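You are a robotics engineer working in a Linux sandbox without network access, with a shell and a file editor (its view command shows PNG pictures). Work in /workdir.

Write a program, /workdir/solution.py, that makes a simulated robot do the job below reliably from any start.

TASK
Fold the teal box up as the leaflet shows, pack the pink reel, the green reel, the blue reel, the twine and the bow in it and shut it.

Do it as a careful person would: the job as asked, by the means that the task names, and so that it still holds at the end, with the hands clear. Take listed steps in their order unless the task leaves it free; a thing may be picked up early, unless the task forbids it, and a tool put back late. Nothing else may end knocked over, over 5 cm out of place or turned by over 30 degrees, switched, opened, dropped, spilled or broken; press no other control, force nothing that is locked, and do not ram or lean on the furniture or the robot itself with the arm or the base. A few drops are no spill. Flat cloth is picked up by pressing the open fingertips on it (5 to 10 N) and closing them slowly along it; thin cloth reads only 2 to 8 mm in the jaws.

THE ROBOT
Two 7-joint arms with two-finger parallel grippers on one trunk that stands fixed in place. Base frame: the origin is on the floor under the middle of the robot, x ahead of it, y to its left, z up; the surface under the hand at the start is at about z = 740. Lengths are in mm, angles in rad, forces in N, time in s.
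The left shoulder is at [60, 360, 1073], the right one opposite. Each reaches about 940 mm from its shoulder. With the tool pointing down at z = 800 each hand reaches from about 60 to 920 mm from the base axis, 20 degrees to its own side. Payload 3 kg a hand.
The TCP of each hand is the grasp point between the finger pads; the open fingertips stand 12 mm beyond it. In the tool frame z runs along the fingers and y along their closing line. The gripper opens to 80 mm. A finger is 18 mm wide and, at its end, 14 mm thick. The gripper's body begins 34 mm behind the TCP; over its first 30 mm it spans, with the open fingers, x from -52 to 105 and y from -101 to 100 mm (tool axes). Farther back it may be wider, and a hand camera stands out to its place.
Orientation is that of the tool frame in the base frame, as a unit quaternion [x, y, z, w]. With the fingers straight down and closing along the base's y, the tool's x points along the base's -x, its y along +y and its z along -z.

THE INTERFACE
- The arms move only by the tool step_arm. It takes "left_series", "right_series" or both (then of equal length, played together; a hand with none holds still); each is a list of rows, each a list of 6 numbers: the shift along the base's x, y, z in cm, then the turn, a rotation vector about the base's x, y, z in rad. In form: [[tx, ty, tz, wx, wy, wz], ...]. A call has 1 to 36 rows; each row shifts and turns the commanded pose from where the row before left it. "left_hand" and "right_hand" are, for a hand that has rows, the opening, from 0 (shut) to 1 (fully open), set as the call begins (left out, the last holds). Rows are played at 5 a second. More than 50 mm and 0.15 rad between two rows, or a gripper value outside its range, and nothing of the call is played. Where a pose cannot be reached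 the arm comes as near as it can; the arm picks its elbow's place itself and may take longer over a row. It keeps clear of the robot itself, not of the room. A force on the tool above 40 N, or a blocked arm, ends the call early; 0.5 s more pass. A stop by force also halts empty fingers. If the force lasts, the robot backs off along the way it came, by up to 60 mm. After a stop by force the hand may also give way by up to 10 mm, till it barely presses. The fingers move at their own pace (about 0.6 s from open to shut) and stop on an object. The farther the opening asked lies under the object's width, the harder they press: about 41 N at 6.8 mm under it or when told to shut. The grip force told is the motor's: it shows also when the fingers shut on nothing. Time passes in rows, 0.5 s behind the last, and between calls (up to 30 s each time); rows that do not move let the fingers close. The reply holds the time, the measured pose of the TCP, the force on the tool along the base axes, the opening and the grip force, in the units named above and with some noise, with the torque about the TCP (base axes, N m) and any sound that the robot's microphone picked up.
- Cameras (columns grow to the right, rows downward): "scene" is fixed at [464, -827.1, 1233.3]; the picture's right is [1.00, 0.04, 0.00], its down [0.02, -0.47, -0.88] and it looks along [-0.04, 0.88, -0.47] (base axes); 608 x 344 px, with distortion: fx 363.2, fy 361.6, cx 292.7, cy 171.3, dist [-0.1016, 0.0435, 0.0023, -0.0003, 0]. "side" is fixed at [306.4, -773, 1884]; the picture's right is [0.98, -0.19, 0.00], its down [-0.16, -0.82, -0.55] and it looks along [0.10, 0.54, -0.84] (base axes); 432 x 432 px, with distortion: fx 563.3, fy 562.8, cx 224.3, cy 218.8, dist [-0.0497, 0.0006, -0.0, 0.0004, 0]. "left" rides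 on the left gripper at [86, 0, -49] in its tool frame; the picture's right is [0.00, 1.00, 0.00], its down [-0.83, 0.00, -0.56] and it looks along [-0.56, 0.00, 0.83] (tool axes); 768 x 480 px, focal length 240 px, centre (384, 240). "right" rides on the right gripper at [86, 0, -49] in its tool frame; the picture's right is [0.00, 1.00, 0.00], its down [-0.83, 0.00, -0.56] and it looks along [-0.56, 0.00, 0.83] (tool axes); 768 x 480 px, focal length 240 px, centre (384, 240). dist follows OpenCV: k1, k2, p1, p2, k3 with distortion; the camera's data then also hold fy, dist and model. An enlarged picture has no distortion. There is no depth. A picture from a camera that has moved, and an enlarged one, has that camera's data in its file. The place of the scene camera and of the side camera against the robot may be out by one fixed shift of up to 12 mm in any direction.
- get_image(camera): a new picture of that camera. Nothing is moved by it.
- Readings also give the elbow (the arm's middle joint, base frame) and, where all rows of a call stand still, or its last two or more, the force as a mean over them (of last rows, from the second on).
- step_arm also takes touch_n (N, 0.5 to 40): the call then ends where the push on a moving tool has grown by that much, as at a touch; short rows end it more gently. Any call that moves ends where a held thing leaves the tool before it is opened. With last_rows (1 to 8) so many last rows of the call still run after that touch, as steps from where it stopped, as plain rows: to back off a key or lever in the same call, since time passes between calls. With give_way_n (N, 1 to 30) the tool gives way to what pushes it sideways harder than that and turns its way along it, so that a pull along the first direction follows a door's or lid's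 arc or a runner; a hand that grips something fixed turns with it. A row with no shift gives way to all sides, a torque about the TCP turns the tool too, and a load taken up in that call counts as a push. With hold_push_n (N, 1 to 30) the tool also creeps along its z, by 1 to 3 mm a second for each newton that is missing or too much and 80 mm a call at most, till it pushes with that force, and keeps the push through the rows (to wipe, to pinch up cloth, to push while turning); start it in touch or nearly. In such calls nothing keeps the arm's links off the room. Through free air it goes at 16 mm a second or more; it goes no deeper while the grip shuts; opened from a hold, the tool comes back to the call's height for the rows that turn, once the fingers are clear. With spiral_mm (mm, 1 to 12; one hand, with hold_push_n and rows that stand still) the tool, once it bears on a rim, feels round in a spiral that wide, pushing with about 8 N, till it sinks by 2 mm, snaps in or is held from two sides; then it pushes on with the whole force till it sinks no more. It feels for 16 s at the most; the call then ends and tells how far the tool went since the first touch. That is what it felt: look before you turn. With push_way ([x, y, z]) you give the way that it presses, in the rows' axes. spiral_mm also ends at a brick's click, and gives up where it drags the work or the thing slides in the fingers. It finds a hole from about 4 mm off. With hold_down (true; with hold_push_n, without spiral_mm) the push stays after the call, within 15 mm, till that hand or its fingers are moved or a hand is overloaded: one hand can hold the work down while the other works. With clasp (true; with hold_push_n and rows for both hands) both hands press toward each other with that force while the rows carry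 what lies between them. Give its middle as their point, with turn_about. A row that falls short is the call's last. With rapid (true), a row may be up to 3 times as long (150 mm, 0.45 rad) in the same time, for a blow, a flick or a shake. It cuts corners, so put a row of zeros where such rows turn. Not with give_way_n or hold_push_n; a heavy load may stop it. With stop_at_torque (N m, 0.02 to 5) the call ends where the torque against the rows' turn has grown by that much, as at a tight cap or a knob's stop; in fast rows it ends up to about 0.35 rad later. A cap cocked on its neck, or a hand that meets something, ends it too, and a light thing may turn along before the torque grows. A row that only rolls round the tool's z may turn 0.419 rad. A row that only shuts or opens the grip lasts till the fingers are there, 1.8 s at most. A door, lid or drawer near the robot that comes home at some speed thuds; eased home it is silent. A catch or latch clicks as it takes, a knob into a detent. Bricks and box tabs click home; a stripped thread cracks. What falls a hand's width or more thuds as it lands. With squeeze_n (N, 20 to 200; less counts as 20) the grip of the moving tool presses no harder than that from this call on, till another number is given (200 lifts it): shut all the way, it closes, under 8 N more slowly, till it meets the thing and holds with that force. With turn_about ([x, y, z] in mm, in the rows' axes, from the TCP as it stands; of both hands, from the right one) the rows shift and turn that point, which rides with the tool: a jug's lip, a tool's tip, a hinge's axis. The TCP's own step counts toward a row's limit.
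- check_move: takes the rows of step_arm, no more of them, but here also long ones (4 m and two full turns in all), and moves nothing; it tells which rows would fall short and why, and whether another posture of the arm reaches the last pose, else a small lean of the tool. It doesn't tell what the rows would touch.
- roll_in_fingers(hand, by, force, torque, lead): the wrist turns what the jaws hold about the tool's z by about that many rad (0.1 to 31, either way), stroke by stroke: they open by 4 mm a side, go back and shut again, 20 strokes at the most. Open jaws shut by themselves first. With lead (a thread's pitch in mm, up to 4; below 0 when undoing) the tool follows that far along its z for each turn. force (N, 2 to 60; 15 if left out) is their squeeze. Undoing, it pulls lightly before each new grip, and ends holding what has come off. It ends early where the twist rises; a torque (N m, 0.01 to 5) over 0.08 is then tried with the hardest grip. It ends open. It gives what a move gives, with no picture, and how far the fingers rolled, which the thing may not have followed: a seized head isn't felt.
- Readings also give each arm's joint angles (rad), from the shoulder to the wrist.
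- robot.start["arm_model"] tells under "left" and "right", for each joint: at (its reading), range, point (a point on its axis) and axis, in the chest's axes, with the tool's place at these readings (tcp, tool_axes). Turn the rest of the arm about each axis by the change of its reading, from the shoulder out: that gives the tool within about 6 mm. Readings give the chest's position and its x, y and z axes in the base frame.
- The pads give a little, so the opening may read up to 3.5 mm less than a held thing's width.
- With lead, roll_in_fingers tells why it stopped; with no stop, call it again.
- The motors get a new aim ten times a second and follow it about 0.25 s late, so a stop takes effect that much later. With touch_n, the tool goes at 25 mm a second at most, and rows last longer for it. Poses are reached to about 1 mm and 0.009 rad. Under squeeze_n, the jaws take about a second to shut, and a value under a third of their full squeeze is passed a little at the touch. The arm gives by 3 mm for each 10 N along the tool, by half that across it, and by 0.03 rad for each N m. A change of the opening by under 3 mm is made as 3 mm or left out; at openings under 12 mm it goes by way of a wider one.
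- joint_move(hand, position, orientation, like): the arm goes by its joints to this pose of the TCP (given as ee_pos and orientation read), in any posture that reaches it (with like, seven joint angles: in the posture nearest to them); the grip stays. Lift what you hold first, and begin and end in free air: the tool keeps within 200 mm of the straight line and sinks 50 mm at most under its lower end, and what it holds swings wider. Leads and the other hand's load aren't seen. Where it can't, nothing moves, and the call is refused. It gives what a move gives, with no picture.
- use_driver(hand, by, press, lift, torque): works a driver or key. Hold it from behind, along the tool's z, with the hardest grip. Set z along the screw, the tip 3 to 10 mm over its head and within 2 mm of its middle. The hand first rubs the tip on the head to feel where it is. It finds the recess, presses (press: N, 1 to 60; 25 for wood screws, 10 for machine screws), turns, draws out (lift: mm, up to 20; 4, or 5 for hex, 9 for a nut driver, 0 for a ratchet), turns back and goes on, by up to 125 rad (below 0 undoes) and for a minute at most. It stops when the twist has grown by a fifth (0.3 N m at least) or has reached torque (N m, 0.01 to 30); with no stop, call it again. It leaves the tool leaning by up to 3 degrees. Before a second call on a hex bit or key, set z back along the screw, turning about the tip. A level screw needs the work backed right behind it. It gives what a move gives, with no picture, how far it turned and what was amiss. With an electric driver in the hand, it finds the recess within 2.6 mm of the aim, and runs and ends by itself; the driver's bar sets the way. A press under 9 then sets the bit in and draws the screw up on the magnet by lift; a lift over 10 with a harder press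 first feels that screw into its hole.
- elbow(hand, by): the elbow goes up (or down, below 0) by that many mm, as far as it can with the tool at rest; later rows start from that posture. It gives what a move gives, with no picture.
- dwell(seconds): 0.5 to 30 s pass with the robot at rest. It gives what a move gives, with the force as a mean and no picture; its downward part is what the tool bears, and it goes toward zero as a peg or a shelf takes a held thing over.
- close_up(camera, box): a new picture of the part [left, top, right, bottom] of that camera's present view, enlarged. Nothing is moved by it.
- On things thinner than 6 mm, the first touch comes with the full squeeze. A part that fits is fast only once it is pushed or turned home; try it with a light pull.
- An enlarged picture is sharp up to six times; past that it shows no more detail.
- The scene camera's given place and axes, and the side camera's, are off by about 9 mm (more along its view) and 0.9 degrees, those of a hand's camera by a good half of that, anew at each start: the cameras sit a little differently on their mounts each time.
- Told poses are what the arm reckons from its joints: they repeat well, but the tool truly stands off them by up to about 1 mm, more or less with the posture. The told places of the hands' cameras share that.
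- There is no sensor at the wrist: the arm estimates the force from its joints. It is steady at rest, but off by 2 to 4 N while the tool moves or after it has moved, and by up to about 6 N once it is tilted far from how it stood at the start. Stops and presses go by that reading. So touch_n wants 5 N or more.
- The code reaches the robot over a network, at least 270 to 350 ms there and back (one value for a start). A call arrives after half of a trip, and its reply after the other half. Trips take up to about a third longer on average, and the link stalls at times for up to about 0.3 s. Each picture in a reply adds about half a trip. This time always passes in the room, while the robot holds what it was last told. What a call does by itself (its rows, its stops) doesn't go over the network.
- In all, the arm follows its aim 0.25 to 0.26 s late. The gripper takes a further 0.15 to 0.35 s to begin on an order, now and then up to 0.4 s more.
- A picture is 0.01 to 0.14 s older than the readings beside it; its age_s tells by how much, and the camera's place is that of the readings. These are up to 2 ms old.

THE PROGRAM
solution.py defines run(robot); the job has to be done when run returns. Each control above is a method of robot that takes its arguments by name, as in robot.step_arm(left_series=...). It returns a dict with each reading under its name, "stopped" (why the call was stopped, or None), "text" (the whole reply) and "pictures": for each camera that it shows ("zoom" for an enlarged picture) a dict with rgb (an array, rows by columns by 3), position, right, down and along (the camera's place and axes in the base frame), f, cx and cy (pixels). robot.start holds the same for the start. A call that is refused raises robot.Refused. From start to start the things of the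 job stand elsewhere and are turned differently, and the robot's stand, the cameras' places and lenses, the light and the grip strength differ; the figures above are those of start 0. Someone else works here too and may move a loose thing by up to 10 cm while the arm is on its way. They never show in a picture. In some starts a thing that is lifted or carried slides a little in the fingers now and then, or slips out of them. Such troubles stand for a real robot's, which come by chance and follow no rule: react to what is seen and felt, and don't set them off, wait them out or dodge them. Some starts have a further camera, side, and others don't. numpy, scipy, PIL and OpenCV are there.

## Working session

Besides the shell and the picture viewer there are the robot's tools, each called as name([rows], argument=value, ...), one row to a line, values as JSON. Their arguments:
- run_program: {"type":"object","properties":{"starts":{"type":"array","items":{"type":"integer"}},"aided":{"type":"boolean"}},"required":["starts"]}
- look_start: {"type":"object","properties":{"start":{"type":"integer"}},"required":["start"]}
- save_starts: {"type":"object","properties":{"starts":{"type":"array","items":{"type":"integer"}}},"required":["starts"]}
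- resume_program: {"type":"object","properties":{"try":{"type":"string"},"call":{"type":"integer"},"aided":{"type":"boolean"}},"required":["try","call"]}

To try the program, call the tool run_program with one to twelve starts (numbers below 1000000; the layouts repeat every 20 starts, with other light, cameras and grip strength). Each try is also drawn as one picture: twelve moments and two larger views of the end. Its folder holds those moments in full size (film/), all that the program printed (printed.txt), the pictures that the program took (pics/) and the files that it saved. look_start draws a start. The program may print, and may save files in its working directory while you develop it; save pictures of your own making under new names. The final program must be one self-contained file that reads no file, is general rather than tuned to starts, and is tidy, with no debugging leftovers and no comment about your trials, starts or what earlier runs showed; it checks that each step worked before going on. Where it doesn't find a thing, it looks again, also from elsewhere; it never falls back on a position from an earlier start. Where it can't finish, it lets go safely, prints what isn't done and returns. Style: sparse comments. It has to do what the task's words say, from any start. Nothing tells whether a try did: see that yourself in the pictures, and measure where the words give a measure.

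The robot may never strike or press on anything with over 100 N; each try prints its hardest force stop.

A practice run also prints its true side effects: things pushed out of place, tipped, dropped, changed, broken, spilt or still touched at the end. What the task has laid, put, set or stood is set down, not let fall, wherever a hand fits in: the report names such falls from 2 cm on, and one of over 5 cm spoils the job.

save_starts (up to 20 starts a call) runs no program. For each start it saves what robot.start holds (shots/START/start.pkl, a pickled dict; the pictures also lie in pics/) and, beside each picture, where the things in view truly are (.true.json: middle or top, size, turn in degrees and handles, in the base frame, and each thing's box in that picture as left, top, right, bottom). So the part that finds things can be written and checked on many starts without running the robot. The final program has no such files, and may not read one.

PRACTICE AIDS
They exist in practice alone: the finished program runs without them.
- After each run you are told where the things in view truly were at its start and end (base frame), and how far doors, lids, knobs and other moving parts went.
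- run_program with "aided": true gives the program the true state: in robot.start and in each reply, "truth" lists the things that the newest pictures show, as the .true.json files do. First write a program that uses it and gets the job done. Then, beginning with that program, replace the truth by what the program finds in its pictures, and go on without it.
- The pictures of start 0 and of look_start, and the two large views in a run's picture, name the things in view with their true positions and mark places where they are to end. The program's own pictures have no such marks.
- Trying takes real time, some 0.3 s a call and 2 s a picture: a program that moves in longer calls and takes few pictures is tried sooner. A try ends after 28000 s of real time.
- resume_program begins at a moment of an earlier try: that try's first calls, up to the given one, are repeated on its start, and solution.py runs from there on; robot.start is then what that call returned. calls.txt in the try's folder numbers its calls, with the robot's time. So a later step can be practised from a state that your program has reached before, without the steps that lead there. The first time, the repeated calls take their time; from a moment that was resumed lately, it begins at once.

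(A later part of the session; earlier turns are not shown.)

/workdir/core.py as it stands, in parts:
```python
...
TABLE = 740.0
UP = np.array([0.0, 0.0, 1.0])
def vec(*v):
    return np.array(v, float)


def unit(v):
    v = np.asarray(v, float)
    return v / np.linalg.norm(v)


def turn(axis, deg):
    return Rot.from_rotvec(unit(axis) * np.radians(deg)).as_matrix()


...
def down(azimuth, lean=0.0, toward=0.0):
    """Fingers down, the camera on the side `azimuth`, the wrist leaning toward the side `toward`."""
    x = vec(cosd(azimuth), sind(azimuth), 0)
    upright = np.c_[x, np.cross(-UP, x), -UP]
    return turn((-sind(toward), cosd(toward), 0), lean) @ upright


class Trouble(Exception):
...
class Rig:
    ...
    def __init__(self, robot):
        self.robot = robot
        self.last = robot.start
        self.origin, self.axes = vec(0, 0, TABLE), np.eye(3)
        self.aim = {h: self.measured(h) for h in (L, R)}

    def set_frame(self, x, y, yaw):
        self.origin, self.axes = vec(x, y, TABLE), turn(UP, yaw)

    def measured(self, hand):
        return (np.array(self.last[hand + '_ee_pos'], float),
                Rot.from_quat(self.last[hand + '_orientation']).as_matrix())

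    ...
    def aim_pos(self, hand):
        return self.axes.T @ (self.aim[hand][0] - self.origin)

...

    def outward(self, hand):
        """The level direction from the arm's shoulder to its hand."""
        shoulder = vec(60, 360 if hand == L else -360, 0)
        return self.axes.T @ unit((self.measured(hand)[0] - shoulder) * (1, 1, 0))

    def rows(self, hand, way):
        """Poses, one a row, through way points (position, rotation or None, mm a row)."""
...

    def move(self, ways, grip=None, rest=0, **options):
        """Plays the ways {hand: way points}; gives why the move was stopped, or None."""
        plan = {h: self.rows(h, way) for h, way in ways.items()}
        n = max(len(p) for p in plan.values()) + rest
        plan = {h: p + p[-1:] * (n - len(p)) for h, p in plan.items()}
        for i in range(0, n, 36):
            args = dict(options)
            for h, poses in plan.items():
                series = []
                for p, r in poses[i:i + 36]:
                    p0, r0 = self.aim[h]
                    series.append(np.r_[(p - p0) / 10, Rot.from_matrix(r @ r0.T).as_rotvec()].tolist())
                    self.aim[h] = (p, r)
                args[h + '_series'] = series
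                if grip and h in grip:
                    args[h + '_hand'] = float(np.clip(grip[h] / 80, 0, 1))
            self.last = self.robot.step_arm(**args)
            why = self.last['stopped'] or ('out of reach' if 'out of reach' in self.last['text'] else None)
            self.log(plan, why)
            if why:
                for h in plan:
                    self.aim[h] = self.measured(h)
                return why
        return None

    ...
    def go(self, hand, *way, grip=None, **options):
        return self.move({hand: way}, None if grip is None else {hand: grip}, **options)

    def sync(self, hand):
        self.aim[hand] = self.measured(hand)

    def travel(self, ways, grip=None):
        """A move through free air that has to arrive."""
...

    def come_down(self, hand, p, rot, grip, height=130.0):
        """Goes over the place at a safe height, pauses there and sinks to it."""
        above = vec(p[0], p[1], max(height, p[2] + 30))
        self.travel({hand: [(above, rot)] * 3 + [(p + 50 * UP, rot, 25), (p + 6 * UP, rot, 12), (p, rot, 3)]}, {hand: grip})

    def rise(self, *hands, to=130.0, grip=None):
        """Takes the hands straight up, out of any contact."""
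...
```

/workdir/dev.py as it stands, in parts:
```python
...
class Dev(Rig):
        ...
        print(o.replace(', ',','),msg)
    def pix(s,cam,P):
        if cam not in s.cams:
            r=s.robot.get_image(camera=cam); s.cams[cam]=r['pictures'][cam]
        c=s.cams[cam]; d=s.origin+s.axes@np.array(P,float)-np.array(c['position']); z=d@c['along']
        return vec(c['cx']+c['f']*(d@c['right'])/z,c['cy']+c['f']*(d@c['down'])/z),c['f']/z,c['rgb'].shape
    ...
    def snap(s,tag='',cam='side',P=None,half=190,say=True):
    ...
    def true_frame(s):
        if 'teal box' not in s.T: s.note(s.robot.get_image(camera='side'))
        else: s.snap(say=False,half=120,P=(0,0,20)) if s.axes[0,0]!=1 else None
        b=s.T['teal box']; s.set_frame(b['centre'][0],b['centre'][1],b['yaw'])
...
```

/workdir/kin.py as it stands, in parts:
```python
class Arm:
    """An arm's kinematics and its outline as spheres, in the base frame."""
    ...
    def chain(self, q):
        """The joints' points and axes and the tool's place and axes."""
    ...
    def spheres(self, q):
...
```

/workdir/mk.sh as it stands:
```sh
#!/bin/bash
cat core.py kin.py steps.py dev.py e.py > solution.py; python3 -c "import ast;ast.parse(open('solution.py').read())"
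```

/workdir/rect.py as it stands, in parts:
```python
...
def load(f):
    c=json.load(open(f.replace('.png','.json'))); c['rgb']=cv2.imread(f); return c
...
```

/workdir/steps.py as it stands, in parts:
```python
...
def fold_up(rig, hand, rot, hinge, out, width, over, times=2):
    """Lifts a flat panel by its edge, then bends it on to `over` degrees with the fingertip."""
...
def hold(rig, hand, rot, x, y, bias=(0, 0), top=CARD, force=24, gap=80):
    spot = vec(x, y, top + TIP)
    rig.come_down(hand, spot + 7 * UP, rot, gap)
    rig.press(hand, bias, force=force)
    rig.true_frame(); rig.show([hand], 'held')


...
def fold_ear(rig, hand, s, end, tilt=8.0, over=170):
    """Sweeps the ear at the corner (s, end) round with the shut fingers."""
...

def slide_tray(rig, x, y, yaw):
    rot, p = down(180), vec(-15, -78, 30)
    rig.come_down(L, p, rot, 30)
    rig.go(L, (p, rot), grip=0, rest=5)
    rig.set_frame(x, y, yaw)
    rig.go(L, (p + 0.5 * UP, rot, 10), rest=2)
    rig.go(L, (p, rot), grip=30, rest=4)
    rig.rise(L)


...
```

View /workdir/runs/045_start11/pics/002_right.png

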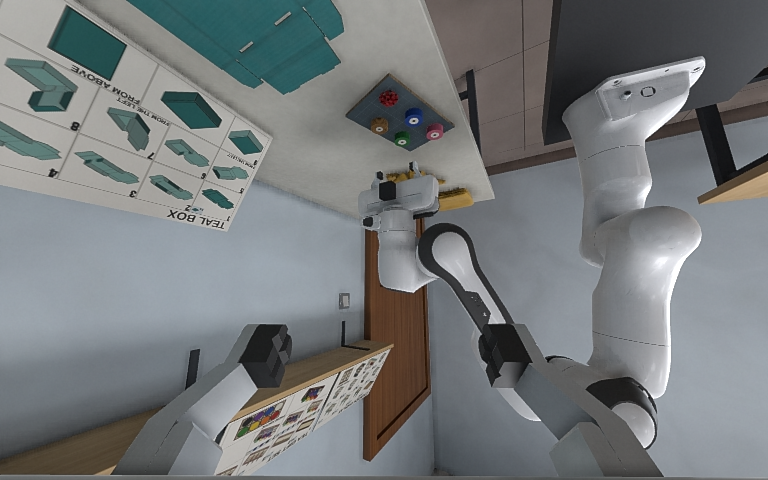

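View /workdir/runs/045_start11/pics/006_left.png

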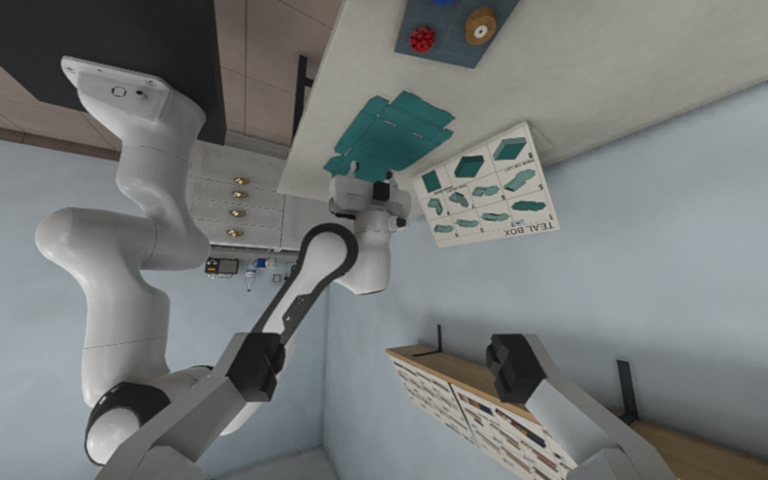

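```bash
cd /workdir
cat > /tmp/a.py <<'E'
import pickle
exec(open('core.py').read()); exec(open('kin.py').read())
out,last,st=pickle.load(open('runs/045_start11/views.pkl','rb'))
np.set_printoptions(precision=3,suppress=True,linewidth=150)
for h in (L,R):
    print(h,last[h+'_joint angles'],last[h+'_ee_pos'],last[h+'_elbow'])
    a=Arm(st,h); P,A,t,T=a.chain(np.array(last[h+'_joint angles'])); print(t); print(np.c_[P,A]); print(a.limits.T)
def proj(c,P):
    d=np.asarray(P)-np.array(c['position']); z=d@c['along']; x=d@c['right']/z; y=d@c['down']/z
    return np.c_[c['cx']+c['f']*x,c['cy']+c['f']*y],c['f']/z
c=out[1]['pictures'][L]; K=2
im=cv2.resize(c['rgb'][:,:,::-1],None,fx=K,fy=K,interpolation=cv2.INTER_CUBIC)
P,r=Arm(st,R).spheres(np.array(last['right_joint angles'])); u,k=proj(c,P)
for (x,y),rr in zip(u,r*k): cv2.circle(im,(int(x*K),int(y*K)),int(rr*K),(0,0,255),1)
cv2.imwrite('pics/m.png',im[280:900,100:950])
E
python3 /tmp/a.py
```

```text
left [0.108, -1.396, -0.052, 2.93, 0.623, 1.173, -1.075] [300.1, 250.2, 1189.0] [-234.9, 396.0, 1209.0]
[ 300.045  250.015 1188.971]
[[  60.     359.9   1073.       0.       0.      -1.   ]
 [  60.     359.9   1073.       0.108    0.994    0.   ]
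 [-249.396  393.41  1127.94     0.979   -0.106   -0.174]
 [-234.668  396.119 1209.1      0.099    0.994   -0.051]
 [ 144.647  363.463 1305.451   -0.995    0.097   -0.036]
 [ 144.647  363.463 1305.451    0.098    0.775   -0.624]
 [ 264.473  311.32  1259.514   -0.356    0.613    0.706]]
[[-2.862 -1.728 -2.862  0.105 -2.862 -0.576 -3.648]
 [ 2.862  1.728  2.862  3.037  2.862  3.124  2.077]]
right [0.92, 0.145, -0.466, 2.443, 0.129, 0.571, -1.216] [499.6, -150.7, 889.6] [161.2, -287.7, 1375.1]
[ 499.817 -150.996  889.605]
[[  60.    -360.1   1073.       0.       0.       1.   ]
 [  60.    -360.1   1073.      -0.796    0.606    0.   ]
 [  87.662 -323.742 1385.683    0.088    0.115    0.99 ]
 [ 161.293 -288.167 1375.079   -0.441    0.895   -0.065]
 [ 417.236 -182.183 1096.571    0.507    0.189   -0.841]
 [ 417.236 -182.183 1096.571   -0.343    0.939    0.005]
 [ 499.85  -151.503  989.604   -0.001    0.005   -1.   ]]
[[-2.862 -1.728 -2.862  0.105 -2.862 -0.576 -3.648]
 [ 2.862  1.728  2.862  3.037  2.862  3.124  2.077]]
```

View /workdir/pics/m.png

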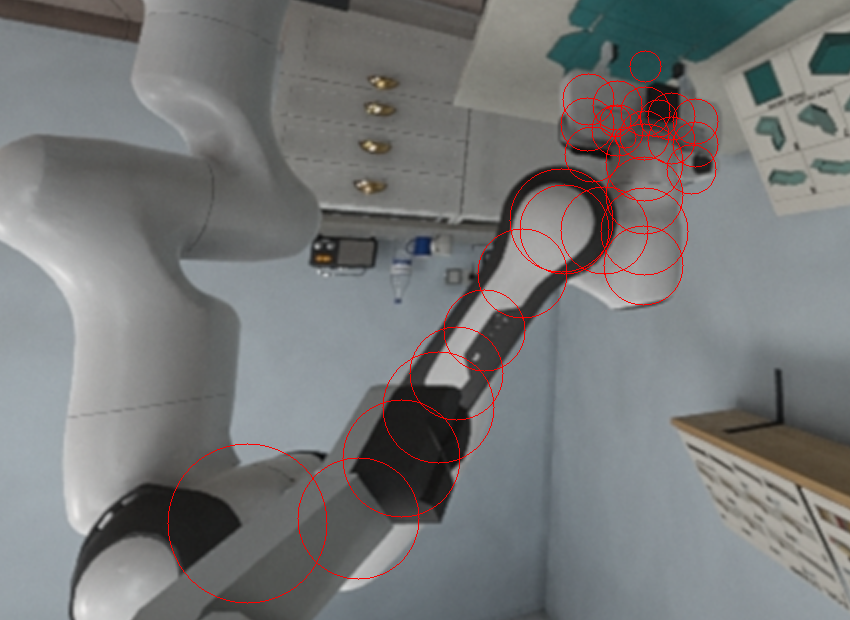

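```bash
cd /workdir && cat > kin.py <<'E'


FOREARM = [(330, 0, 58), (270, 0, 58), (215, 0, 56), (170, 40, 45), (120, 70, 38), (60, 82, 42), (0, 80, 50)]
HAND = ([(0, 0, -245, 46), (0, 0, -165, 46), (0, 0, -125, 46), (0, 65, -125, 32), (0, -65, -125, 32), (86, 0, -49, 22),
         (55, 0, -80, 15), (-34, 0, -82, 22), (0, 0, -5, 20)]
        + [(0, y, z, 30) for y in (-72, -36, 0, 36, 72) for z in (-62, -92)])


class Arm:
    """An arm's kinematics and its outline as spheres, in the base frame."""

    def __init__(self, start, hand):
        model, chest = start['arm_model'][hand], np.array(start['chest position'])
        self.zero, self.limits = np.array(model['at']), np.array(model['range'])
        self.points, self.axes = np.array(model['point']) + chest, np.array([unit(a) for a in model['axis']])
        self.tcp, self.tool = np.array(model['tcp']) + chest, np.array(model['tool_axes']).T
        self.inward = 1 if hand == R else -1

    def chain(self, q):
        """The joints' points and axes and the tool's place and axes."""
        rot, shift, points, axes = np.eye(3), np.zeros(3), [], []
        steps = Rot.from_rotvec(self.axes * (q - self.zero)[:, None]).as_matrix()
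        for point, axis, step in zip(self.points, self.axes, steps):
            points.append(rot @ point + shift)
            axes.append(rot @ axis)
            rot = rot @ step
            shift = points[-1] - rot @ point
        return np.array(points), np.array(axes), rot @ self.tcp + shift, rot @ self.tool

    def solve(self, pos, rot, q, swivel=None):
        """Joint angles near q for this pose, with the third joint at `swivel` if given; None if there are none."""
        q = np.array(q, float)
        free = [i for i in range(7) if i != 2 or swivel is None]
        if swivel is not None:
            q[2] = swivel
        for _ in range(60):
            points, axes, tcp, tool = self.chain(q)
            miss = np.r_[pos - tcp, 300 * Rot.from_matrix(rot @ tool.T).as_rotvec()]
            if np.linalg.norm(miss) < 0.5:
                return q
            jac = np.c_[np.cross(axes, tcp - points), 300 * axes].T[:, free]
            step = jac.T @ np.linalg.solve(jac @ jac.T + 100 * np.eye(6), miss)
            q[free] += step / max(1, np.abs(step).max() / 0.4)
            q = np.clip(q, self.limits[:, 0], self.limits[:, 1])
        return None

    def spheres(self, q):
        points, axes, tcp, tool = self.chain(q)
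        elbow, wrist, side = points[3], points[5], axes[5] * self.inward
        fore = axes[4] * np.sign(axes[4] @ (elbow - wrist))
        head = tcp - 207 * tool[:, 2]
        body = [(elbow, 75)] + [(wrist + t * fore + s * side, r) for t, s, r in FOREARM]
        body += [(wrist + (head - wrist) * k + 5 * side, 50) for k in (0, 0.5, 1)]
        body += [(tcp + tool @ vec(*p), r) for *p, r in HAND]
        return np.array([p for p, _ in body]), np.array([r for _, r in body], float)


def gap_between(a, b):
    return (np.linalg.norm(a[0][:, None] - b[0], axis=2) - a[1][:, None] - b[1]).min()
E
cat > clr.py <<'E'
import pickle
exec(open('core.py').read()); exec(open('kin.py').read())
np.set_printoptions(precision=2,suppress=True,linewidth=170)
st=pickle.load(open('shots/2/start.pkl','rb')); A={h:Arm(st,h) for h in (L,R)}
def ik(h,fr,p,rot,sw):
    ax=turn(UP,fr[2]); P=vec(fr[0],fr[1],TABLE)+ax@vec(*p); Rm=ax@rot
    s=A[h].inward; b=np.arctan2(s*P[1]+360,P[0]-60)
    best=None
    for q7 in (-2.6,-0.8,1.0):
        q=A[h].solve(P,Rm,[b-sw*0.8,0.4,sw,2.0,0,0.7,q7],sw)
        if q is not None: return q
def clear(fr,l,r,sl=0,sr=0,who=False):
    ql=ik(L,fr,*l,sl); qr=ik(R,fr,*r,sr)
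    if ql is None: return -999
    if qr is None: return -888
    a,b=A[L].spheres(ql),A[R].spheres(qr)
    d=np.linalg.norm(a[0][:,None]-b[0],axis=2)-a[1][:,None]-b[1]
    if who: return round(d.min()),np.unravel_index(d.argmin(),d.shape)
    return round(d.min())
E
cat > /tmp/a.py <<'E'
exec(open('clr.py').read())
fr=(528,-179,178)
for name,l,rs in (('near side',((-31,-56,15),down(-90,3,-90)),[((x,56,z),down(90)) for x,z in((150,13),(100,48),(55,35))]),
                ('far side',((31,-56,15),down(-90,3,-90)),[((-x,56,z),down(90)) for x,z in((150,13),(100,48),(55,35))])):
    for sl in (0,-0.5,0.5):
        for sr in (0,-0.5,-1,0.5):
            print(name,sl,sr,[tuple(map(int,(c[0],*c[1]))) if not isinstance(c,int) else c for c in (clear(fr,l,r,sl,sr,True) for r in rs)])
E
python3 /tmp/a.py
```

```text
near side 0 0 [(29, 7, 10), (17, 7, 10), (5, 7, 7)]
near side 0 -0.5 [(-4, 6, 7), (-11, 6, 7), (-54, 7, 7)]
near side 0 -1 [(-14, 7, 7), (-51, 6, 7), (-80, 7, 7)]
near side 0 0.5 [(33, 7, 10), (18, 7, 10), (18, 7, 10)]
near side -0.5 0 [(3, 7, 10), (-18, 7, 10), (-23, 6, 7)]
near side -0.5 -0.5 [(-28, 5, 6), (-33, 5, 6), (-66, 6, 7)]
near side -0.5 -1 [(-17, 4, 5), (-64, 5, 6), (-58, 7, 7)]
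near side -0.5 0.5 [(8, 7, 10), (-16, 7, 10), (-21, 7, 10)]
near side 0.5 0 [(61, 20, 20), (50, 18, 20), (32, 18, 20)]
near side 0.5 -0.5 [(12, 7, 7), (23, 7, 7), (-22, 7, 7)]
near side 0.5 -1 [(0, 7, 7), (-16, 7, 7), (-50, 7, 7)]
near side 0.5 0.5 [(61, 20, 20), (50, 18, 20), (32, 18, 20)]
far side 0 0 [(-1, 11, 6), (-23, 10, 7), (-29, 10, 7)]
far side 0 -0.5 [(-11, 11, 5), (-32, 11, 7), (-64, 10, 7)]
far side 0 -1 [(-33, 11, 4), (-32, 11, 6), (-62, 11, 6)]
far side 0 0.5 [(25, 10, 7), (12, 10, 7), (21, 10, 7)]
far side -0.5 0 [(-1, 11, 6), (-24, 10, 7), (-30, 10, 7)]
far side -0.5 -0.5 [(-11, 11, 5), (-32, 11, 7), (-65, 10, 7)]
far side -0.5 -1 [(-33, 11, 4), (-32, 11, 6), (-62, 11, 6)]
far side -0.5 0.5 [(23, 10, 7), (11, 10, 7), (8, 7, 7)]
far side 0.5 0 [(-1, 11, 6), (-22, 11, 7), (-28, 10, 7)]
far side 0.5 -0.5 [(-11, 11, 5), (-32, 11, 7), (-62, 10, 7)]
far side 0.5 -1 [(-33, 11, 4), (-32, 11, 6), (-62, 11, 6)]
far side 0.5 0.5 [(27, 10, 7), (14, 10, 7), (22, 10, 7)]
```

```bash
cd /workdir && cat > /tmp/a.py <<'E'
exec(open('clr.py').read())
ops={'near side':(((-31,-56,15),down(-90,3,-90)),[((x,56,z),down(90)) for x,z in((150,13),(100,48),(55,35))]),
 'far side':(((31,-56,15),down(-90,3,-90)),[((-x,56,z),down(90)) for x,z in((150,13),(100,48),(55,35))]),
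 'near wing':(((0,146,15),down(-90,20,-90)),[((x,248,z),down(90)) for x,z in((135,13),(95,38),(60,20))]),
 'far wing':(((0,146,15),down(-90,20,-90)),[((-x,248,z),down(90)) for x,z in((135,13),(95,38),(60,20))]),
 'flap':(((-35,135,15),down(180)),[((52,y,z),down(0)) for y,z in((335,13),(295,38),(275,35))]),
 'near bear':(((0,-78,64),down(-90)),[((x,y,42),down(90,12,90)) for x,y in((140,118),(86,130),(45,95),(65,40))]),
 'far bear':(((0,-78,64),down(-90)),[((-x,y,42),down(90,12,90)) for x,y in((140,118),(86,130),(45,95),(65,40))]),
 }
for fr in ((450,-100,180),(450,-250,180),(590,-100,180),(590,-250,180),(520,0,180)):
  print(fr)
  for name,(l,rs) in ops.items():
    print('  ',name,[min(clear(fr,l,r,s,s) for r in rs) for s in (0,0.4,0.8,1.1)])
E
python3 /tmp/a.py
```

```text
(450, -100, 180)
   near side [17, 32, 31, 32]
   far side [-11, 25, 32, 32]
   near wing [-888, -888, 21, -888]
   far wing [-3, 37, 42, 42]
   flap [1, 26, 26, 26]
   near bear [-42, 2, 50, -888]
   far bear [-33, 14, 50, 50]
(450, -250, 180)
   near side [-888, -888, 25, -888]
   far side [-45, -4, 30, 32]
   near wing [-999, -999, -999, -999]
   far wing [-999, -999, -999, -999]
   flap [-999, -999, -999, -999]
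   near bear [-28, -17, 33, -888]
   far bear [-43, -30, 45, 50]
(590, -100, 180)
   near side [3, 32, 32, 32]
   far side [-22, 8, 32, 32]
   near wing [-19, 43, 43, 42]
   far wing [-4, 25, 43, 43]
   flap [-999, -999, -999, -999]
   near bear [-38, 39, 50, 50]
   far bear [-19, 21, 50, 50]
(590, -250, 180)
   near side [-14, 32, 32, 32]
   far side [-48, -12, 13, 28]
   near wing [-999, -999, -999, -999]
   far wing [-999, -999, -999, -999]
   flap [-999, -999, -999, -999]
   near bear [-40, 6, 50, 50]
   far bear [-40, -10, 36, 50]
(520, 0, 180)
   near side [-10, 32, 32, 32]
   far side [-2, 30, 32, 32]
   near wing [-10, 42, 42, 42]
   far wing [-17, 43, 42, 42]
   flap [13, 26, 26, 26]
   near bear [-24, 50, 50, 50]
   far bear [-2, 46, 50, 50]
```

```bash
cd /workdir && cat > e.py <<'E'
def main(g):
    A={h:Arm(g.robot.start,h) for h in (L,R)}
    q=lambda h:np.array(g.last[h+'_joint angles'])
    g.set_frame(0,0,0)
    def swivel(h,sw):
        p,r=g.measured(h); t=g.last['time']
        like=A[h].solve(p,r,q(h),sw)
        g.last=g.robot.joint_move(hand=h,position=p.tolist(),orientation=Rot.from_matrix(r).as_quat().tolist(),like=like.tolist())
        g.sync(h); print('swivel',h,like.round(2),q(h).round(2),round(g.last['time']-t,1),g.last['stopped'])
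    def mv(h,p,r):
        q0=q(h)
        for P,Rm in g.rows(h,[(p,r)]): q0=A[h].solve(P,Rm,q0)
        g.travel({h:[(p,r)]}); print(h,p,q0.round(2),q(h).round(2))
    mv(L,vec(500,300,150),down(90)); mv(R,vec(500,-300,150),down(-90))
    swivel(L,0.8); swivel(R,0.8)
    for i in range(2):
        g.go(R,(g.aim_pos(R),None),rest=30); print('still',q(R).round(2))
    mv(R,vec(650,-230,130),down(-90)); mv(R,vec(400,-230,130),down(-90)); mv(R,vec(500,-300,130),down(180)); mv(R,vec(500,-400,130),down(-90))
    mv(L,vec(500,-100,130),down(90)); mv(L,vec(500,-100,130),down(0));mv(L,vec(500,200,130),down(90));mv(L,vec(500,200,130),down(180))
    swivel(L,0.8); mv(L,vec(500,-100,130),down(90,20,90))
E
./mk.sh
```

```text
(no output)
```

run_program(starts=[2], aided=true)

```text
start 2: the program ran to its end; ended at 57 s after 16 calls; force stops 0; side effects: none; picture: runs/046_start2/film.png
truly, at the start (base frame, mm): teal box middle [528.0, -179.0, 741.0], turned 178.0 degrees; pink reel middle [709.0, 117.0, 757.0], turned 62.0 degrees; teal box inside top [528.0, -181.0, 743.0], turned 178.0 degrees; green reel middle [635.0, 66.0, 757.0], turned 62.0 degrees; blue reel middle [635.0, 157.0, 757.0], turned 62.0 degrees; twine middle [561.0, 106.0, 757.0], turned 62.0 degrees; bow middle [561.0, 196.0, 757.0], turned 62.0 degrees; teal box back wall middle [524.0, -284.0, 741.0], turned to -0.0 degrees (shut 90.0, open 0.0); teal box left back ear middle [634.0, -288.0, 741.0], turned to 0.0 degrees (shut 90.0, open 0.0); teal box left side middle [638.0, -183.0, 741.0], turned to 0.0 degrees (shut 90.0, open 0.0); yellow t-shirt middle [601.0, 409.0, 770.0], its own corners (two of the hem, then the upper outer ends) [[571.0, 397.0, 751.0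], [596.0, 392.0, 741.0], [661.0, 324.0, 741.0], [578.0, 510.0, 742.0]], the middle of its top edge [647.0, 427.0, 742.0], 22% lying open; teal box lid middle [521.0, -384.0, 741.0], turned to 0.0 degrees (shut 90.0, open 0.0); gift wrap work board middle [617.0, 121.0, 744.0], turned 62.0 degrees; teal box left lid wing middle [621.0, -391.0, 741.0], turned to 0.0 degrees (shut 90.0, open 0.0); teal box right back ear middle [415.0, -279.0, 741.0], turned to 0.0 degrees (shut 90.0, open 0.0); teal box right side middle [418.0, -175.0, 741.0], turned to 0.0 degrees (shut 90.0, open 0.0)
truly, at the end (base frame, mm): teal box middle [528.0, -179.0, 741.0], turned 178.0 degrees; pink reel middle [709.0, 117.0, 757.0], turned 62.0 degrees; teal box inside top [528.0, -181.0, 743.0], turned 178.0 degrees; green reel middle [635.0, 66.0, 757.0], turned 62.0 degrees; blue reel middle [635.0, 157.0, 757.0], turned 62.0 degrees; twine middle [561.0, 106.0, 757.0], turned 62.0 degrees; bow middle [561.0, 196.0, 757.0], turned 62.0 degrees; teal box lid middle [521.0, -384.0, 741.0], turned to 0.0 degrees (shut 90.0, open 0.0); teal box front wall middle [532.0, -74.0, 741.0], turned to -0.0 degrees (shut 90.0, open 0.0); teal box wall top middle [533.0, -47.0, 741.0], turned to -0.0 degrees (shut 90.0, open 0.0); teal box lid flap middle [517.0, -480.0, 741.0], turned to 0.0 degrees (shut 90.0, open 0.0); teal box right lid wing middle [421.0, -383.0, 741.0], turned to 0.0 degrees (shut 90.0, open 0.0); teal box right front ear middle [423.0, -68.0, 741.0], turned to -0.0 degrees (shut 90.0, open 0.0); teal box inner wall middle [534.0, -21.0, 741.0], turned to 0.0 degrees (shut 90.0, open 0.0); teal box right side middle [418.0, -175.0, 741.0], turned to 0.0 degrees (shut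 90.0, open 0.0); teal box back wall middle [524.0, -284.0, 741.0], turned to -0.0 degrees (shut 90.0, open 0.0)
truly, parts that move: teal box back wall turns from 90 (shut) to 0 (open) degrees: -0 at the start, -0 to -0 on the way, -0 at the end; teal box left back ear turns from 90 (shut) to 0 (open) degrees: 0 at the start, 0 to 0 on the way, 0 at the end; teal box left side turns from 90 (shut) to 0 (open) degrees: 0 at the start, 0 to 0 on the way, 0 at the end; teal box lid turns from 90 (shut) to 0 (open) degrees: 0 at the start, 0 to 0 on the way, 0 at the end; teal box left lid wing turns from 90 (shut) to 0 (open) degrees: 0 at the start, 0 to 0 on the way, 0 at the end; teal box right back ear turns from 90 (shut) to 0 (open) degrees: 0 at the start, 0 to 0 on the way, 0 at the end; teal box right side turns from 90 (shut) to 0 (open) degrees: 0 at the start, 0 to 0 on the way, 0 at the end; teal box right lid wing turns from 90 (shut) to 0 (open) degrees: 0 at the start, 0 to 0 on the way, 0 at the end
left [500. 300. 150.] [ 0.18  0.03 -0.04  2.59  0.    0.53 -1.44] [ 0.17  0.03 -0.04  2.59 -0.    0.53 -1.43]
right [ 500. -300.  150.] [ 0.1   0.03  0.03  2.59 -0.    0.53 -1.43] [ 0.1   0.02  0.04  2.59  0.    0.53 -1.44]
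swivel left [-0.67  0.04  0.8   2.59 -0.06  0.53 -1.39] [-0.6   0.04  0.73  2.59 -0.05  0.53 -1.4 ] 2.4 None
swivel right [-0.67  0.03  0.8   2.59 -0.04  0.53 -1.4 ] [-0.33  0.03  0.46  2.59 -0.02  0.53 -1.42] 2.2 None
still [-0.33  0.03  0.46  2.59 -0.02  0.53 -1.42]
still [-0.33  0.03  0.46  2.59 -0.02  0.53 -1.42]
right [ 650. -230.  130.] [-0.18  0.48  0.41  2.01 -0.29  0.71 -1.16] [-0.16  0.48  0.39  2.01 -0.27  0.7  -1.17]
right [ 400. -230.  130.] [-0.17 -0.13  0.58  2.84  0.18  0.42 -1.33] [-0.15 -0.13  0.55  2.84  0.17  0.41 -1.32]
right [ 500. -300.  130.] [-0.35  0.09  0.47  2.59 -0.09  0.47  0.2 ] [-0.31  0.09  0.44  2.59 -0.08  0.48  0.19]
right [ 500. -400.  130.] [-0.55  0.08  0.45  2.6  -0.08  0.47 -1.6 ] [-0.52  0.09  0.42  2.59 -0.08  0.47 -1.61]
left [ 500. -100.  130.] [ 0.19  0.65  0.67  1.86 -0.54  0.83 -0.43] [ 0.21  0.65  0.66  1.85 -0.53  0.83 -0.43]
left [ 500. -100.  130.] [ 0.    0.78  0.91  1.83 -0.77  0.92 -1.87] [-0.    0.78  0.92  1.83 -0.78  0.92 -1.87]
left [500. 200. 130.] [-0.55  0.21  0.86  2.5  -0.33  0.52 -0.99] [-0.51  0.2   0.82  2.5  -0.31  0.52 -1.  ]
left [500. 200. 130.] [-0.28  0.16  0.6   2.51 -0.19  0.51  0.49] [-0.25  0.16  0.57  2.5  -0.18  0.51  0.48]
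swivel left [-0.49  0.2   0.8   2.5  -0.29  0.52  0.56] [-0.4   0.18  0.72  2.5  -0.25  0.51  0.52] 1.3 None
left [ 500. -100.  130.] [-0.14  0.76  0.92  2.03 -0.67  0.47 -0.43] [-0.16  0.78  0.93  2.02 -0.69  0.48 -0.42]
```

View /workdir/pics/top.png

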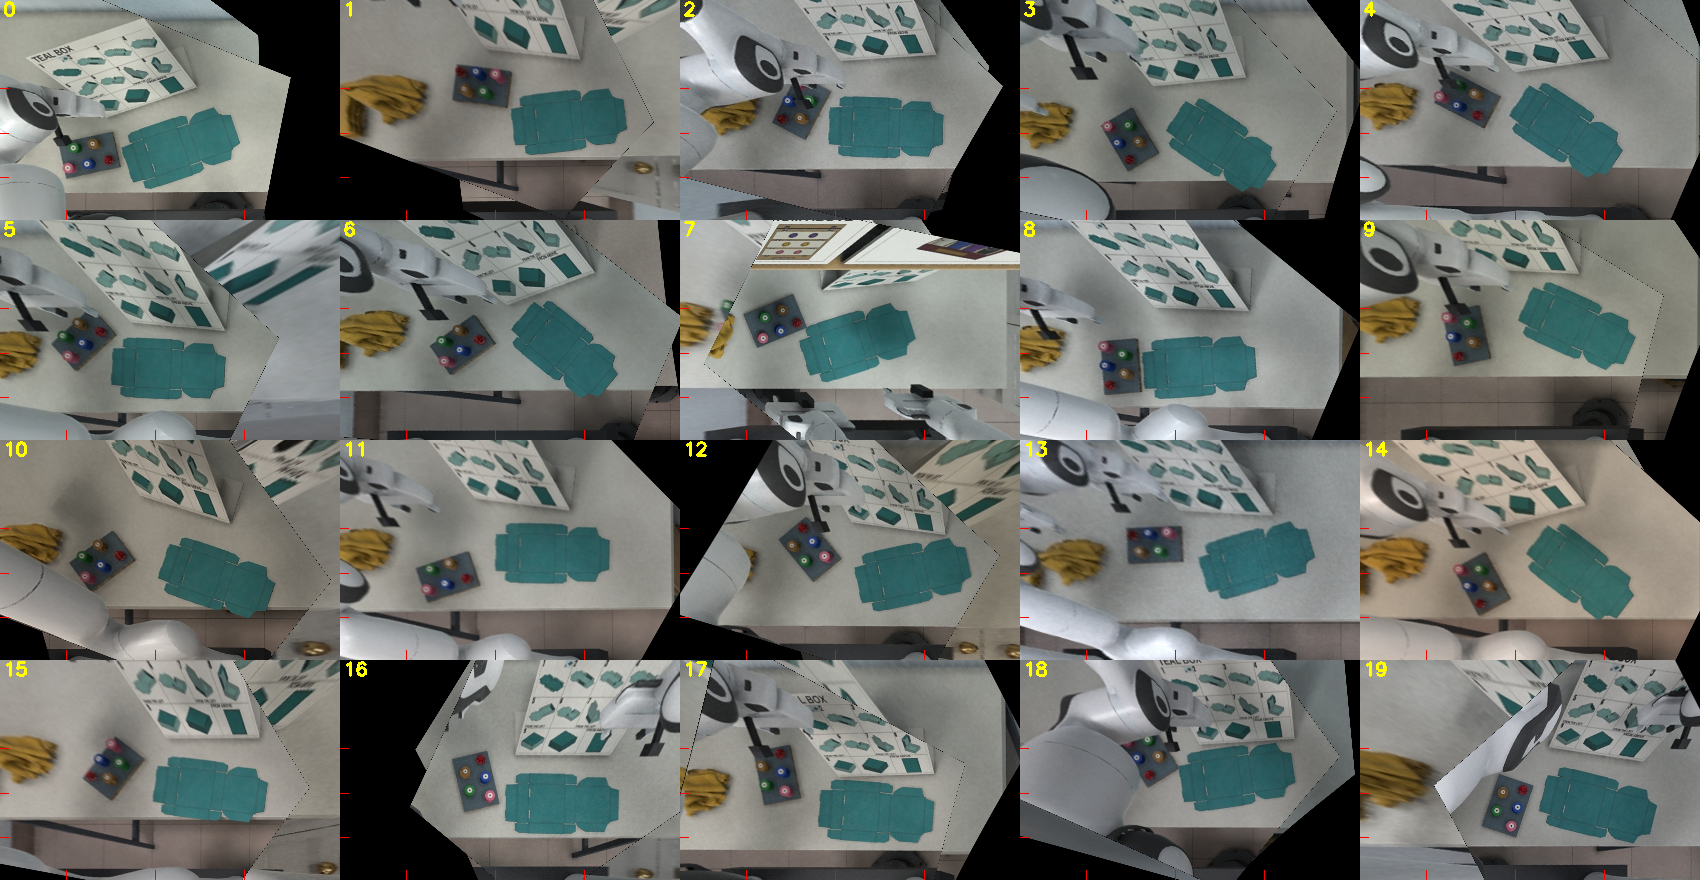

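```bash
cd /workdir
cat top.py rect.py; python3 - <<'E'
import json,glob
names=set()
for n in range(20):
    T={}
    for f in glob.glob(f'/workdir/shots/{n}/pics/*.true.json')+glob.glob(f'/workdir/shots/{n}/*.true.json'):
        d=json.load(open(f)); d=d if isinstance(d,list) else d.get('things',d)
        for t in d: T[t['name']]=t
    o=[]
    for k,t in T.items():
        if k.startswith('teal box ') or 'reel' in k or k in('twine','bow'): continue
        c=t.get('centre') or t.get('top'); o.append(f"{k[:12]}({c[0]:.0f},{c[1]:.0f},{t.get('yaw',0):.0f})")
    print(n,' '.join(sorted(o)))
E
```

```text
import pickle,json,glob,cv2,numpy as np
def projd(c,P):
    d=P-np.array(c['position']); z=d@np.array(c['along']); x=d@np.array(c['right'])/z; y=d@np.array(c['down'])/z
    k=c.get('dist',[0]*5); r=x*x+y*y; f=1+k[0]*r+k[1]*r*r+k[4]*r**3
    xd=x*f+2*k[2]*x*y+k[3]*(r+2*x*x); yd=y*f+k[2]*(r+2*y*y)+2*k[3]*x*y
    u=c['cx']+c['f']*xd; v=c['cy']+c.get('fy',c['f'])*yd
    u[z<1]=-1
    return u.astype('f'),v.astype('f')
ims=[]
for s in range(20):
    S=pickle.load(open(f'shots/{s}/start.pkl','rb'))
    g=np.mgrid[0:220,0:340].astype(float)
    P=np.stack([1100-g[0]*4.5,700-g[1]*4.5,g[0]*0+740],-1)
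    out=None
    for cam in ('scene','side'):
        c=S['pictures'][cam]; u,v=projd(c,P)
        im=cv2.remap(np.ascontiguousarray(c['rgb'][...,::-1]),u,v,cv2.INTER_LINEAR)
        if out is None: out=im
        else:
            m=im.sum(2)>0; out[m]=im[m]
    for x in (300,500,700): cv2.line(out,(0,int((1100-x)/4.5)),(8,int((1100-x)/4.5)),(0,0,255),1)
    for y in (-400,0,400): cv2.line(out,(int((700-y)/4.5),210),(int((700-y)/4.5),220),(0,0,255),1)
    cv2.putText(out,str(s),(3,15),0,.6,(0,255,255),2); ims.append(out)
cv2.imwrite('pics/top.png',np.vstack([np.hstack(ims[i:i+5]) for i in range(0,20,5)]))
import cv2, json, numpy as np
def load(f):
    c=json.load(open(f.replace('.png','.json'))); c['rgb']=cv2.imread(f); return c
def proj(c,P):
    d=P-np.array(c['position'])
    x=d@np.array(c['right']);y=d@np.array(c['down']);z=d@np.array(c['along'])
    return np.stack([c['cx']+c['f']*x/z,c['cy']+c['f']*y/z],-1),z
def rect(c,o,u,v,w,h,s):
    g=np.mgrid[0:h,0:w].astype(float)
    P=o+g[1][...,None]*u/s+g[0][...,None]*v/s
    p,z=proj(c,P)
    return cv2.remap(c['rgb'],p[...,0].astype('f'),p[...,1].astype('f'),cv2.INTER_CUBIC)
0 box leaflet(735,32,-72) gift wrap wo(412,276,-168) teal box(425,-58,-162)
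1 gift wrap wo(711,55,-8) teal box(550,-258,-174)
2 gift wrap wo(617,121,62) teal box(528,-179,178) yellow t-shi(601,409,0)
3 box leaflet(838,-109,-85) gift wrap wo(483,196,121) teal box(490,-158,146)
4 gift wrap wo(634,186,153) teal box(536,-190,147)
5 box leaflet(716,-120,-96) teal box(437,6,177) yellow t-shi(501,609,0)
6 teal box(565,-247,141)
7 teal box(539,-32,-163)
8 teal box(421,-28,-175) yellow t-shi(502,609,0)
9 teal box(642,-219,156)
10 box leaflet(868,-169,-107) gift wrap wo(542,225,-143) teal box(490,-217,161) yellow t-shi(601,509,0)
11 gift wrap wo(487,164,-162) teal box(591,-224,178) yellow t-shi(601,509,0)
12 box leaflet(773,-290,-97) gift wrap wo(585,117,-50) teal box(465,-273,-168) yellow t-shi(501,459,0)
13 box leaflet(867,-245,-93) gift wrap wo(627,81,2) teal box(546,-307,-163)
14 teal box(537,-229,143)
15 box leaflet(845,-255,-90) gift wrap wo(612,193,52) teal box(523,-173,173)
16 gift wrap wo(539,92,-77) teal box(442,-223,179) yellow t-shi(552,459,0)
17 box leaflet(674,-229,-88) gift wrap wo(575,247,-78) teal box(420,-117,176) yellow t-shi(502,559,0)
18 box leaflet(822,-312,-86) teal box(565,-206,-171) yellow t-shi(601,459,0)
19 box leaflet(743,-363,-99) gift wrap wo(422,39,-109) teal box(437,-295,166)
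```

```bash
cd /workdir && python3 - <<'E'
s=open('kin.py').read()
a=s.index('    def solve('); b=s.index('    def spheres(')
s=s[:a]+'''    def jacobian(self, q):
        points, axes, tcp, tool = self.chain(q)
        return np.c_[np.cross(axes, tcp - points), 300 * axes].T, tcp, tool

    def solve(self, pos, rot, q):
        """The joint angles nearest to q for this pose, or None."""
        for _ in range(40):
            jac, tcp, tool = self.jacobian(q)
            miss = np.r_[pos - tcp, 300 * Rot.from_matrix(rot @ tool.T).as_rotvec()]
            if np.linalg.norm(miss) < 0.5:
                return q
            step = jac.T @ np.linalg.solve(jac @ jac.T + 100 * np.eye(6), miss)
            q = np.clip(q + step / max(1, np.abs(step).max() / 0.4), *self.limits.T)
        return None

    def follow(self, q, poses):
        """The joint angles along the poses, as far as they can be reached."""
        path = []
        for pos, rot in poses:
            q = self.solve(pos, rot, q)
            if q is None:
                break
            path.append(q)
        return path

    def swivel(self, q):
        """How many degrees the elbow is swung outward about the line from shoulder to wrist."""
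        points = self.chain(q)[0]
        line, elbow = unit(points[5] - points[1]), points[3] - points[1]
        left = unit(np.cross(UP, line))
        return np.degrees(np.arctan2(-self.inward * elbow @ left, elbow @ np.cross(line, left)))

    def swing(self, q, swivel):
        """The posture with the same tool pose whose swivel comes nearest to the one given."""
        _, pos, rot = self.jacobian(q)
        for _ in range(60):
            now = self.swivel(q)
            if abs(swivel - now) < 1:
                break
            idle = np.linalg.svd(self.jacobian(q)[0])[2][-1]
            rate = (self.swivel(q + 0.01 * idle) - now) / 0.01
            ahead = self.solve(pos, rot, q + idle * np.clip((swivel - now) / rate, -0.1, 0.1))
            if ahead is None or self.room(ahead) < min(0.08, self.room(q)):
                break
            q = ahead
        return q

    def room(self, q):
        return min((q - self.limits[:, 0]).min(), (self.limits[:, 1] - q).min())

'''+s[b:]
open('kin.py','w').write(s)
s=open('clr.py').read()
s=s.replace('''        q=A[h].solve(P,Rm,[b-sw*0.8,0.4,sw,2.0,0,0.7,q7],sw)
        if q is not None: return q''','''        q=A[h].solve(P,Rm,vec(b-0.4,0.4,0.5,2.0,0,0.7,q7))
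        if q is not None: return A[h].swing(q,sw)''')
open('clr.py','w').write(s)
s=open('/tmp/a.py').read()
s=s.replace('(0,0.4,0.8,1.1)','(0,12,20,30,40)').replace('((450,-100,180),(450,-250,180),(590,-100,180),(590,-250,180),(520,0,180))','((450,-100,180),(450,-220,180),(590,-100,180),(560,-220,180),(400,0,180))')
open('/tmp/a.py','w').write(s)
E
time python3 /tmp/a.py; grep -h -A30 '"box leaflet"' shots/17/pics/*side.true.json | tr -d ' \n' | cut -c1-400
```

```text
(450, -100, 180)
   near side [15, 32, 32, 32, 32]
   far side [-11, 27, 31, 31, 32]
   near wing [-2, -16, 13, 37, 37]
   far wing [-2, 35, 42, 42, 42]
   flap [-8, 26, 26, 26, 26]
   near bear [-42, 48, 50, 50, 50]
   far bear [-33, 21, 50, 50, 50]
(450, -220, 180)
   near side [24, 32, 32, 32, 32]
   far side [-34, 7, 26, 32, 32]
   near wing [4, 18, 28, 40, 43]
   far wing [-23, 14, 27, 42, 43]
   flap [-999, -999, -999, -999, -999]
   near bear [-21, 1, 50, 50, 50]
   far bear [-44, -13, 35, 50, 50]
(590, -100, 180)
   near side [3, 27, 32, 32, 32]
   far side [-22, 1, 12, 27, 32]
   near wing [-19, 43, 43, 43, 43]
   far wing [-4, 17, 28, 39, 43]
   flap [-999, -999, -999, -999, -999]
   near bear [-39, 34, 50, 50, 50]
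   far bear [-19, 11, 31, 50, 50]
(560, -220, 180)
   near side [-3, 32, 32, 32, 32]
   far side [-40, -12, 3, 17, 28]
   near wing [-999, -999, -999, -999, -999]
   far wing [-999, -999, -999, -999, -999]
   flap [-999, -999, -999, -999, -999]
   near bear [-40, 16, 50, 50, 50]
   far bear [-39, -11, 15, 41, 50]
(400, 0, 180)
   near side [-1, 31, 31, 31, 31]
   far side [10, 32, 32, 32, 31]
   near wing [-888, -888, -888, -888, -888]
   far wing [-23, 42, 42, 42, 42]
   flap [26, 22, 22, 22, 23]
   near bear [-28, 50, 50, 50, 50]
   far bear [-11, 50, 50, 50, 50]
{"time_s":0.0,"things":[{"name":"tealbox","centre":[420.0,-117.0,741.0],"size":[173.0,163.0,3.0],"yaw":176.0,"tilt":0,"foot_top_z":[740.0,743.0],"box":[180,186,281,266]},{"name":"pinkreel","centre":[501.0,191.0,757.0],"size":[44.0,44.0,19.0],"yaw":-78.0,"tilt":0,"foot_top_z":[748.0,767.0],"box":[219,97,238,116]},{"name":"tealboxinside","top":[419.0,-119.0,743.0],"size":[146.0,126.0],"yaw":176.0},{
real	0m11.762s
user	0m11.714s
sys	0m0.113s
```

```bash
cd /workdir
python3 - <<'E'
s=open('core.py').read()
s=s.replace('''        self.aim = {h: self.measured(h) for h in (L, R)}

''','''        self.aim = {h: self.measured(h) for h in (L, R)}
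        self.arms = {h: Arm(robot.start, h) for h in (L, R)}

''')
s=s.replace('''    def outward(self''','''    def joints(self, hand):
        return np.array(self.last[hand + '_joint angles'], float)

    def outward(self''')
s=s.replace('''    def move(self, ways''','''    def clearance(self, plan):
        """The least gap between the two arms along the poses {hand: poses}."""
        paths = {h: [self.joints(h)] + self.arms[h].follow(self.joints(h), plan.get(h, [])) for h in (L, R)}
        bodies = {h: [self.arms[h].spheres(q) for q in paths[h]] for h in (L, R)}
        count = max(map(len, bodies.values()))
        gaps = [gap_between(*[b[min(i, len(b) - 1)] for b in bodies.values()]) for i in range(count)]
        return gaps[0], min(gaps)

    def move(self, ways''')
s=s.replace('''        for i in range(0, n, 36):
''','''        now, least = self.clearance(plan)
        self.least = min(getattr(self, 'least', 999), least)
        if least < min(now - 2, 0):
            raise Trouble('the arms would run into each other')
        for i in range(0, n, 36):
''')
s=s.replace('''    def come_down(self, hand, p, rot, grip, height=130.0):
        """Goes over the place at a safe height, pauses there and sinks to it."""
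        above = vec(p[0], p[1], max(height, p[2] + 30))
        self.travel({hand: [(above, rot)] * 3 + [(p + 50 * UP, rot, 25), (p + 6 * UP, rot, 12), (p, rot, 3)]}, {hand: grip})
''','''    def swing_elbow(self, hand, swivel=35.0):
        """Swings the elbow outward, which keeps the forearm off the other arm."""
        arm = self.arms[hand]
        for _ in range(4):
            q = self.joints(hand)
            now = arm.swivel(q)
            like = arm.swing(q, now + np.clip(swivel - now, -20, 20))
            if abs(swivel - now) < 7 or abs(arm.swivel(like) - now) < 4:
                return
            pos, rot = self.measured(hand)
            try:
                self.last = self.robot.joint_move(hand=hand, position=pos.tolist(), like=like.tolist(),
                                                  orientation=Rot.from_matrix(rot).as_quat().tolist())
            except self.robot.Refused:
                return
            self.sync(hand)
            self.swung(hand, now, arm.swivel(like))

    def come_down(self, hand, p, rot, grip, height=130.0):
        """Goes over the place at a safe height, pauses there and sinks to it."""
        above = vec(p[0], p[1], max(height, p[2] + 30))
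        self.swing_elbow(hand)
        self.travel({hand: [(above, rot)]}, {hand: grip})
        self.swing_elbow(hand)
        self.travel({hand: [(above, rot), (p + 30 * UP, rot, 25), (p + 6 * UP, rot, 12), (p, rot, 3)]})
''')
open('core.py','w').write(s)
s=open('dev.py').read()
s=s.replace('''    def pix(s''','''    def swung(s,h,a,b):
        c=s.arms[h].swivel(s.joints(h))
        if abs(c-b)>4: print('   swing',h,round(a),'asked',round(b),'got',round(c))
    def gap(s,tag):
        print('##',tag,'least gap',round(s.least)); s.least=999
    def pix(s''')
open('dev.py','w').write(s)
s=open('steps.py').read()
a=s.index('def slide_tray(')
s=s[:a]+'''def pinch_front(rig):
    rot, p = down(180), vec(-15, -78, 34)
    rig.come_down(L, p, rot, 34)
    rig.go(L, (p, rot), grip=0, rest=5)
    return p, rot


def slide_tray(rig, x, y, yaw):
    p, rot = pinch_front(rig)
    rig.set_frame(x, y, yaw)
    rig.go(L, (p + 0.5 * UP, rot, 10), rest=2)
    rig.go(L, (p, rot), grip=34, rest=4)
    rig.rise(L)


def fold_back_ears(rig):
    hold(rig, L, down(-90, 10, -90), 0, -79, top=52.5)
    for s in (1, -1):
        fold_ear(rig, R, s, 1, tilt=1.5)
        rig.snap('rest')
    rig.rise(L)


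def fold_flap(rig):
    hold(rig, L, down(0), 15, 135, (0, 1.5))
    fold_up(rig, R, down(180, 15, 180), vec(-52, 281, 0), vec(0, 1, 0), 38, 178, 3)
    rig.snap('rest')
    rig.rise(R)
    rig.rise(L)


def fold_wings(rig):
    hold(rig, L, down(-90, 20, -90), 0, 146, gap=70, top=5)
    for s in (1, -1):
        fold_up(rig, R, down(90), vec(82.6 * s, 248, 0), vec(s, 0, 0), 36.4, 176, 2)
        rig.snap('rest')
        rig.rise(R)
    rig.rise(L)
'''
open('steps.py','w').write(s)
E
cat > e.py <<'E'
def main(g):
    g.true_frame(); g.snap('start')
    g.travel({R:[(vec(0,300,160),down(90))]})
    slide_tray(g,510,-110,180); g.true_frame(); g.gap('slide')
    fold_back_ears(g); g.gap('ears')
    g.focus=(0,220,20)
    fold_flap(g); g.gap('flap')
    fold_wings(g); g.gap('wings')
    g.snap('end',P=(0,120,20),half=260)
E
./mk.sh
```

```text
(no output)
```

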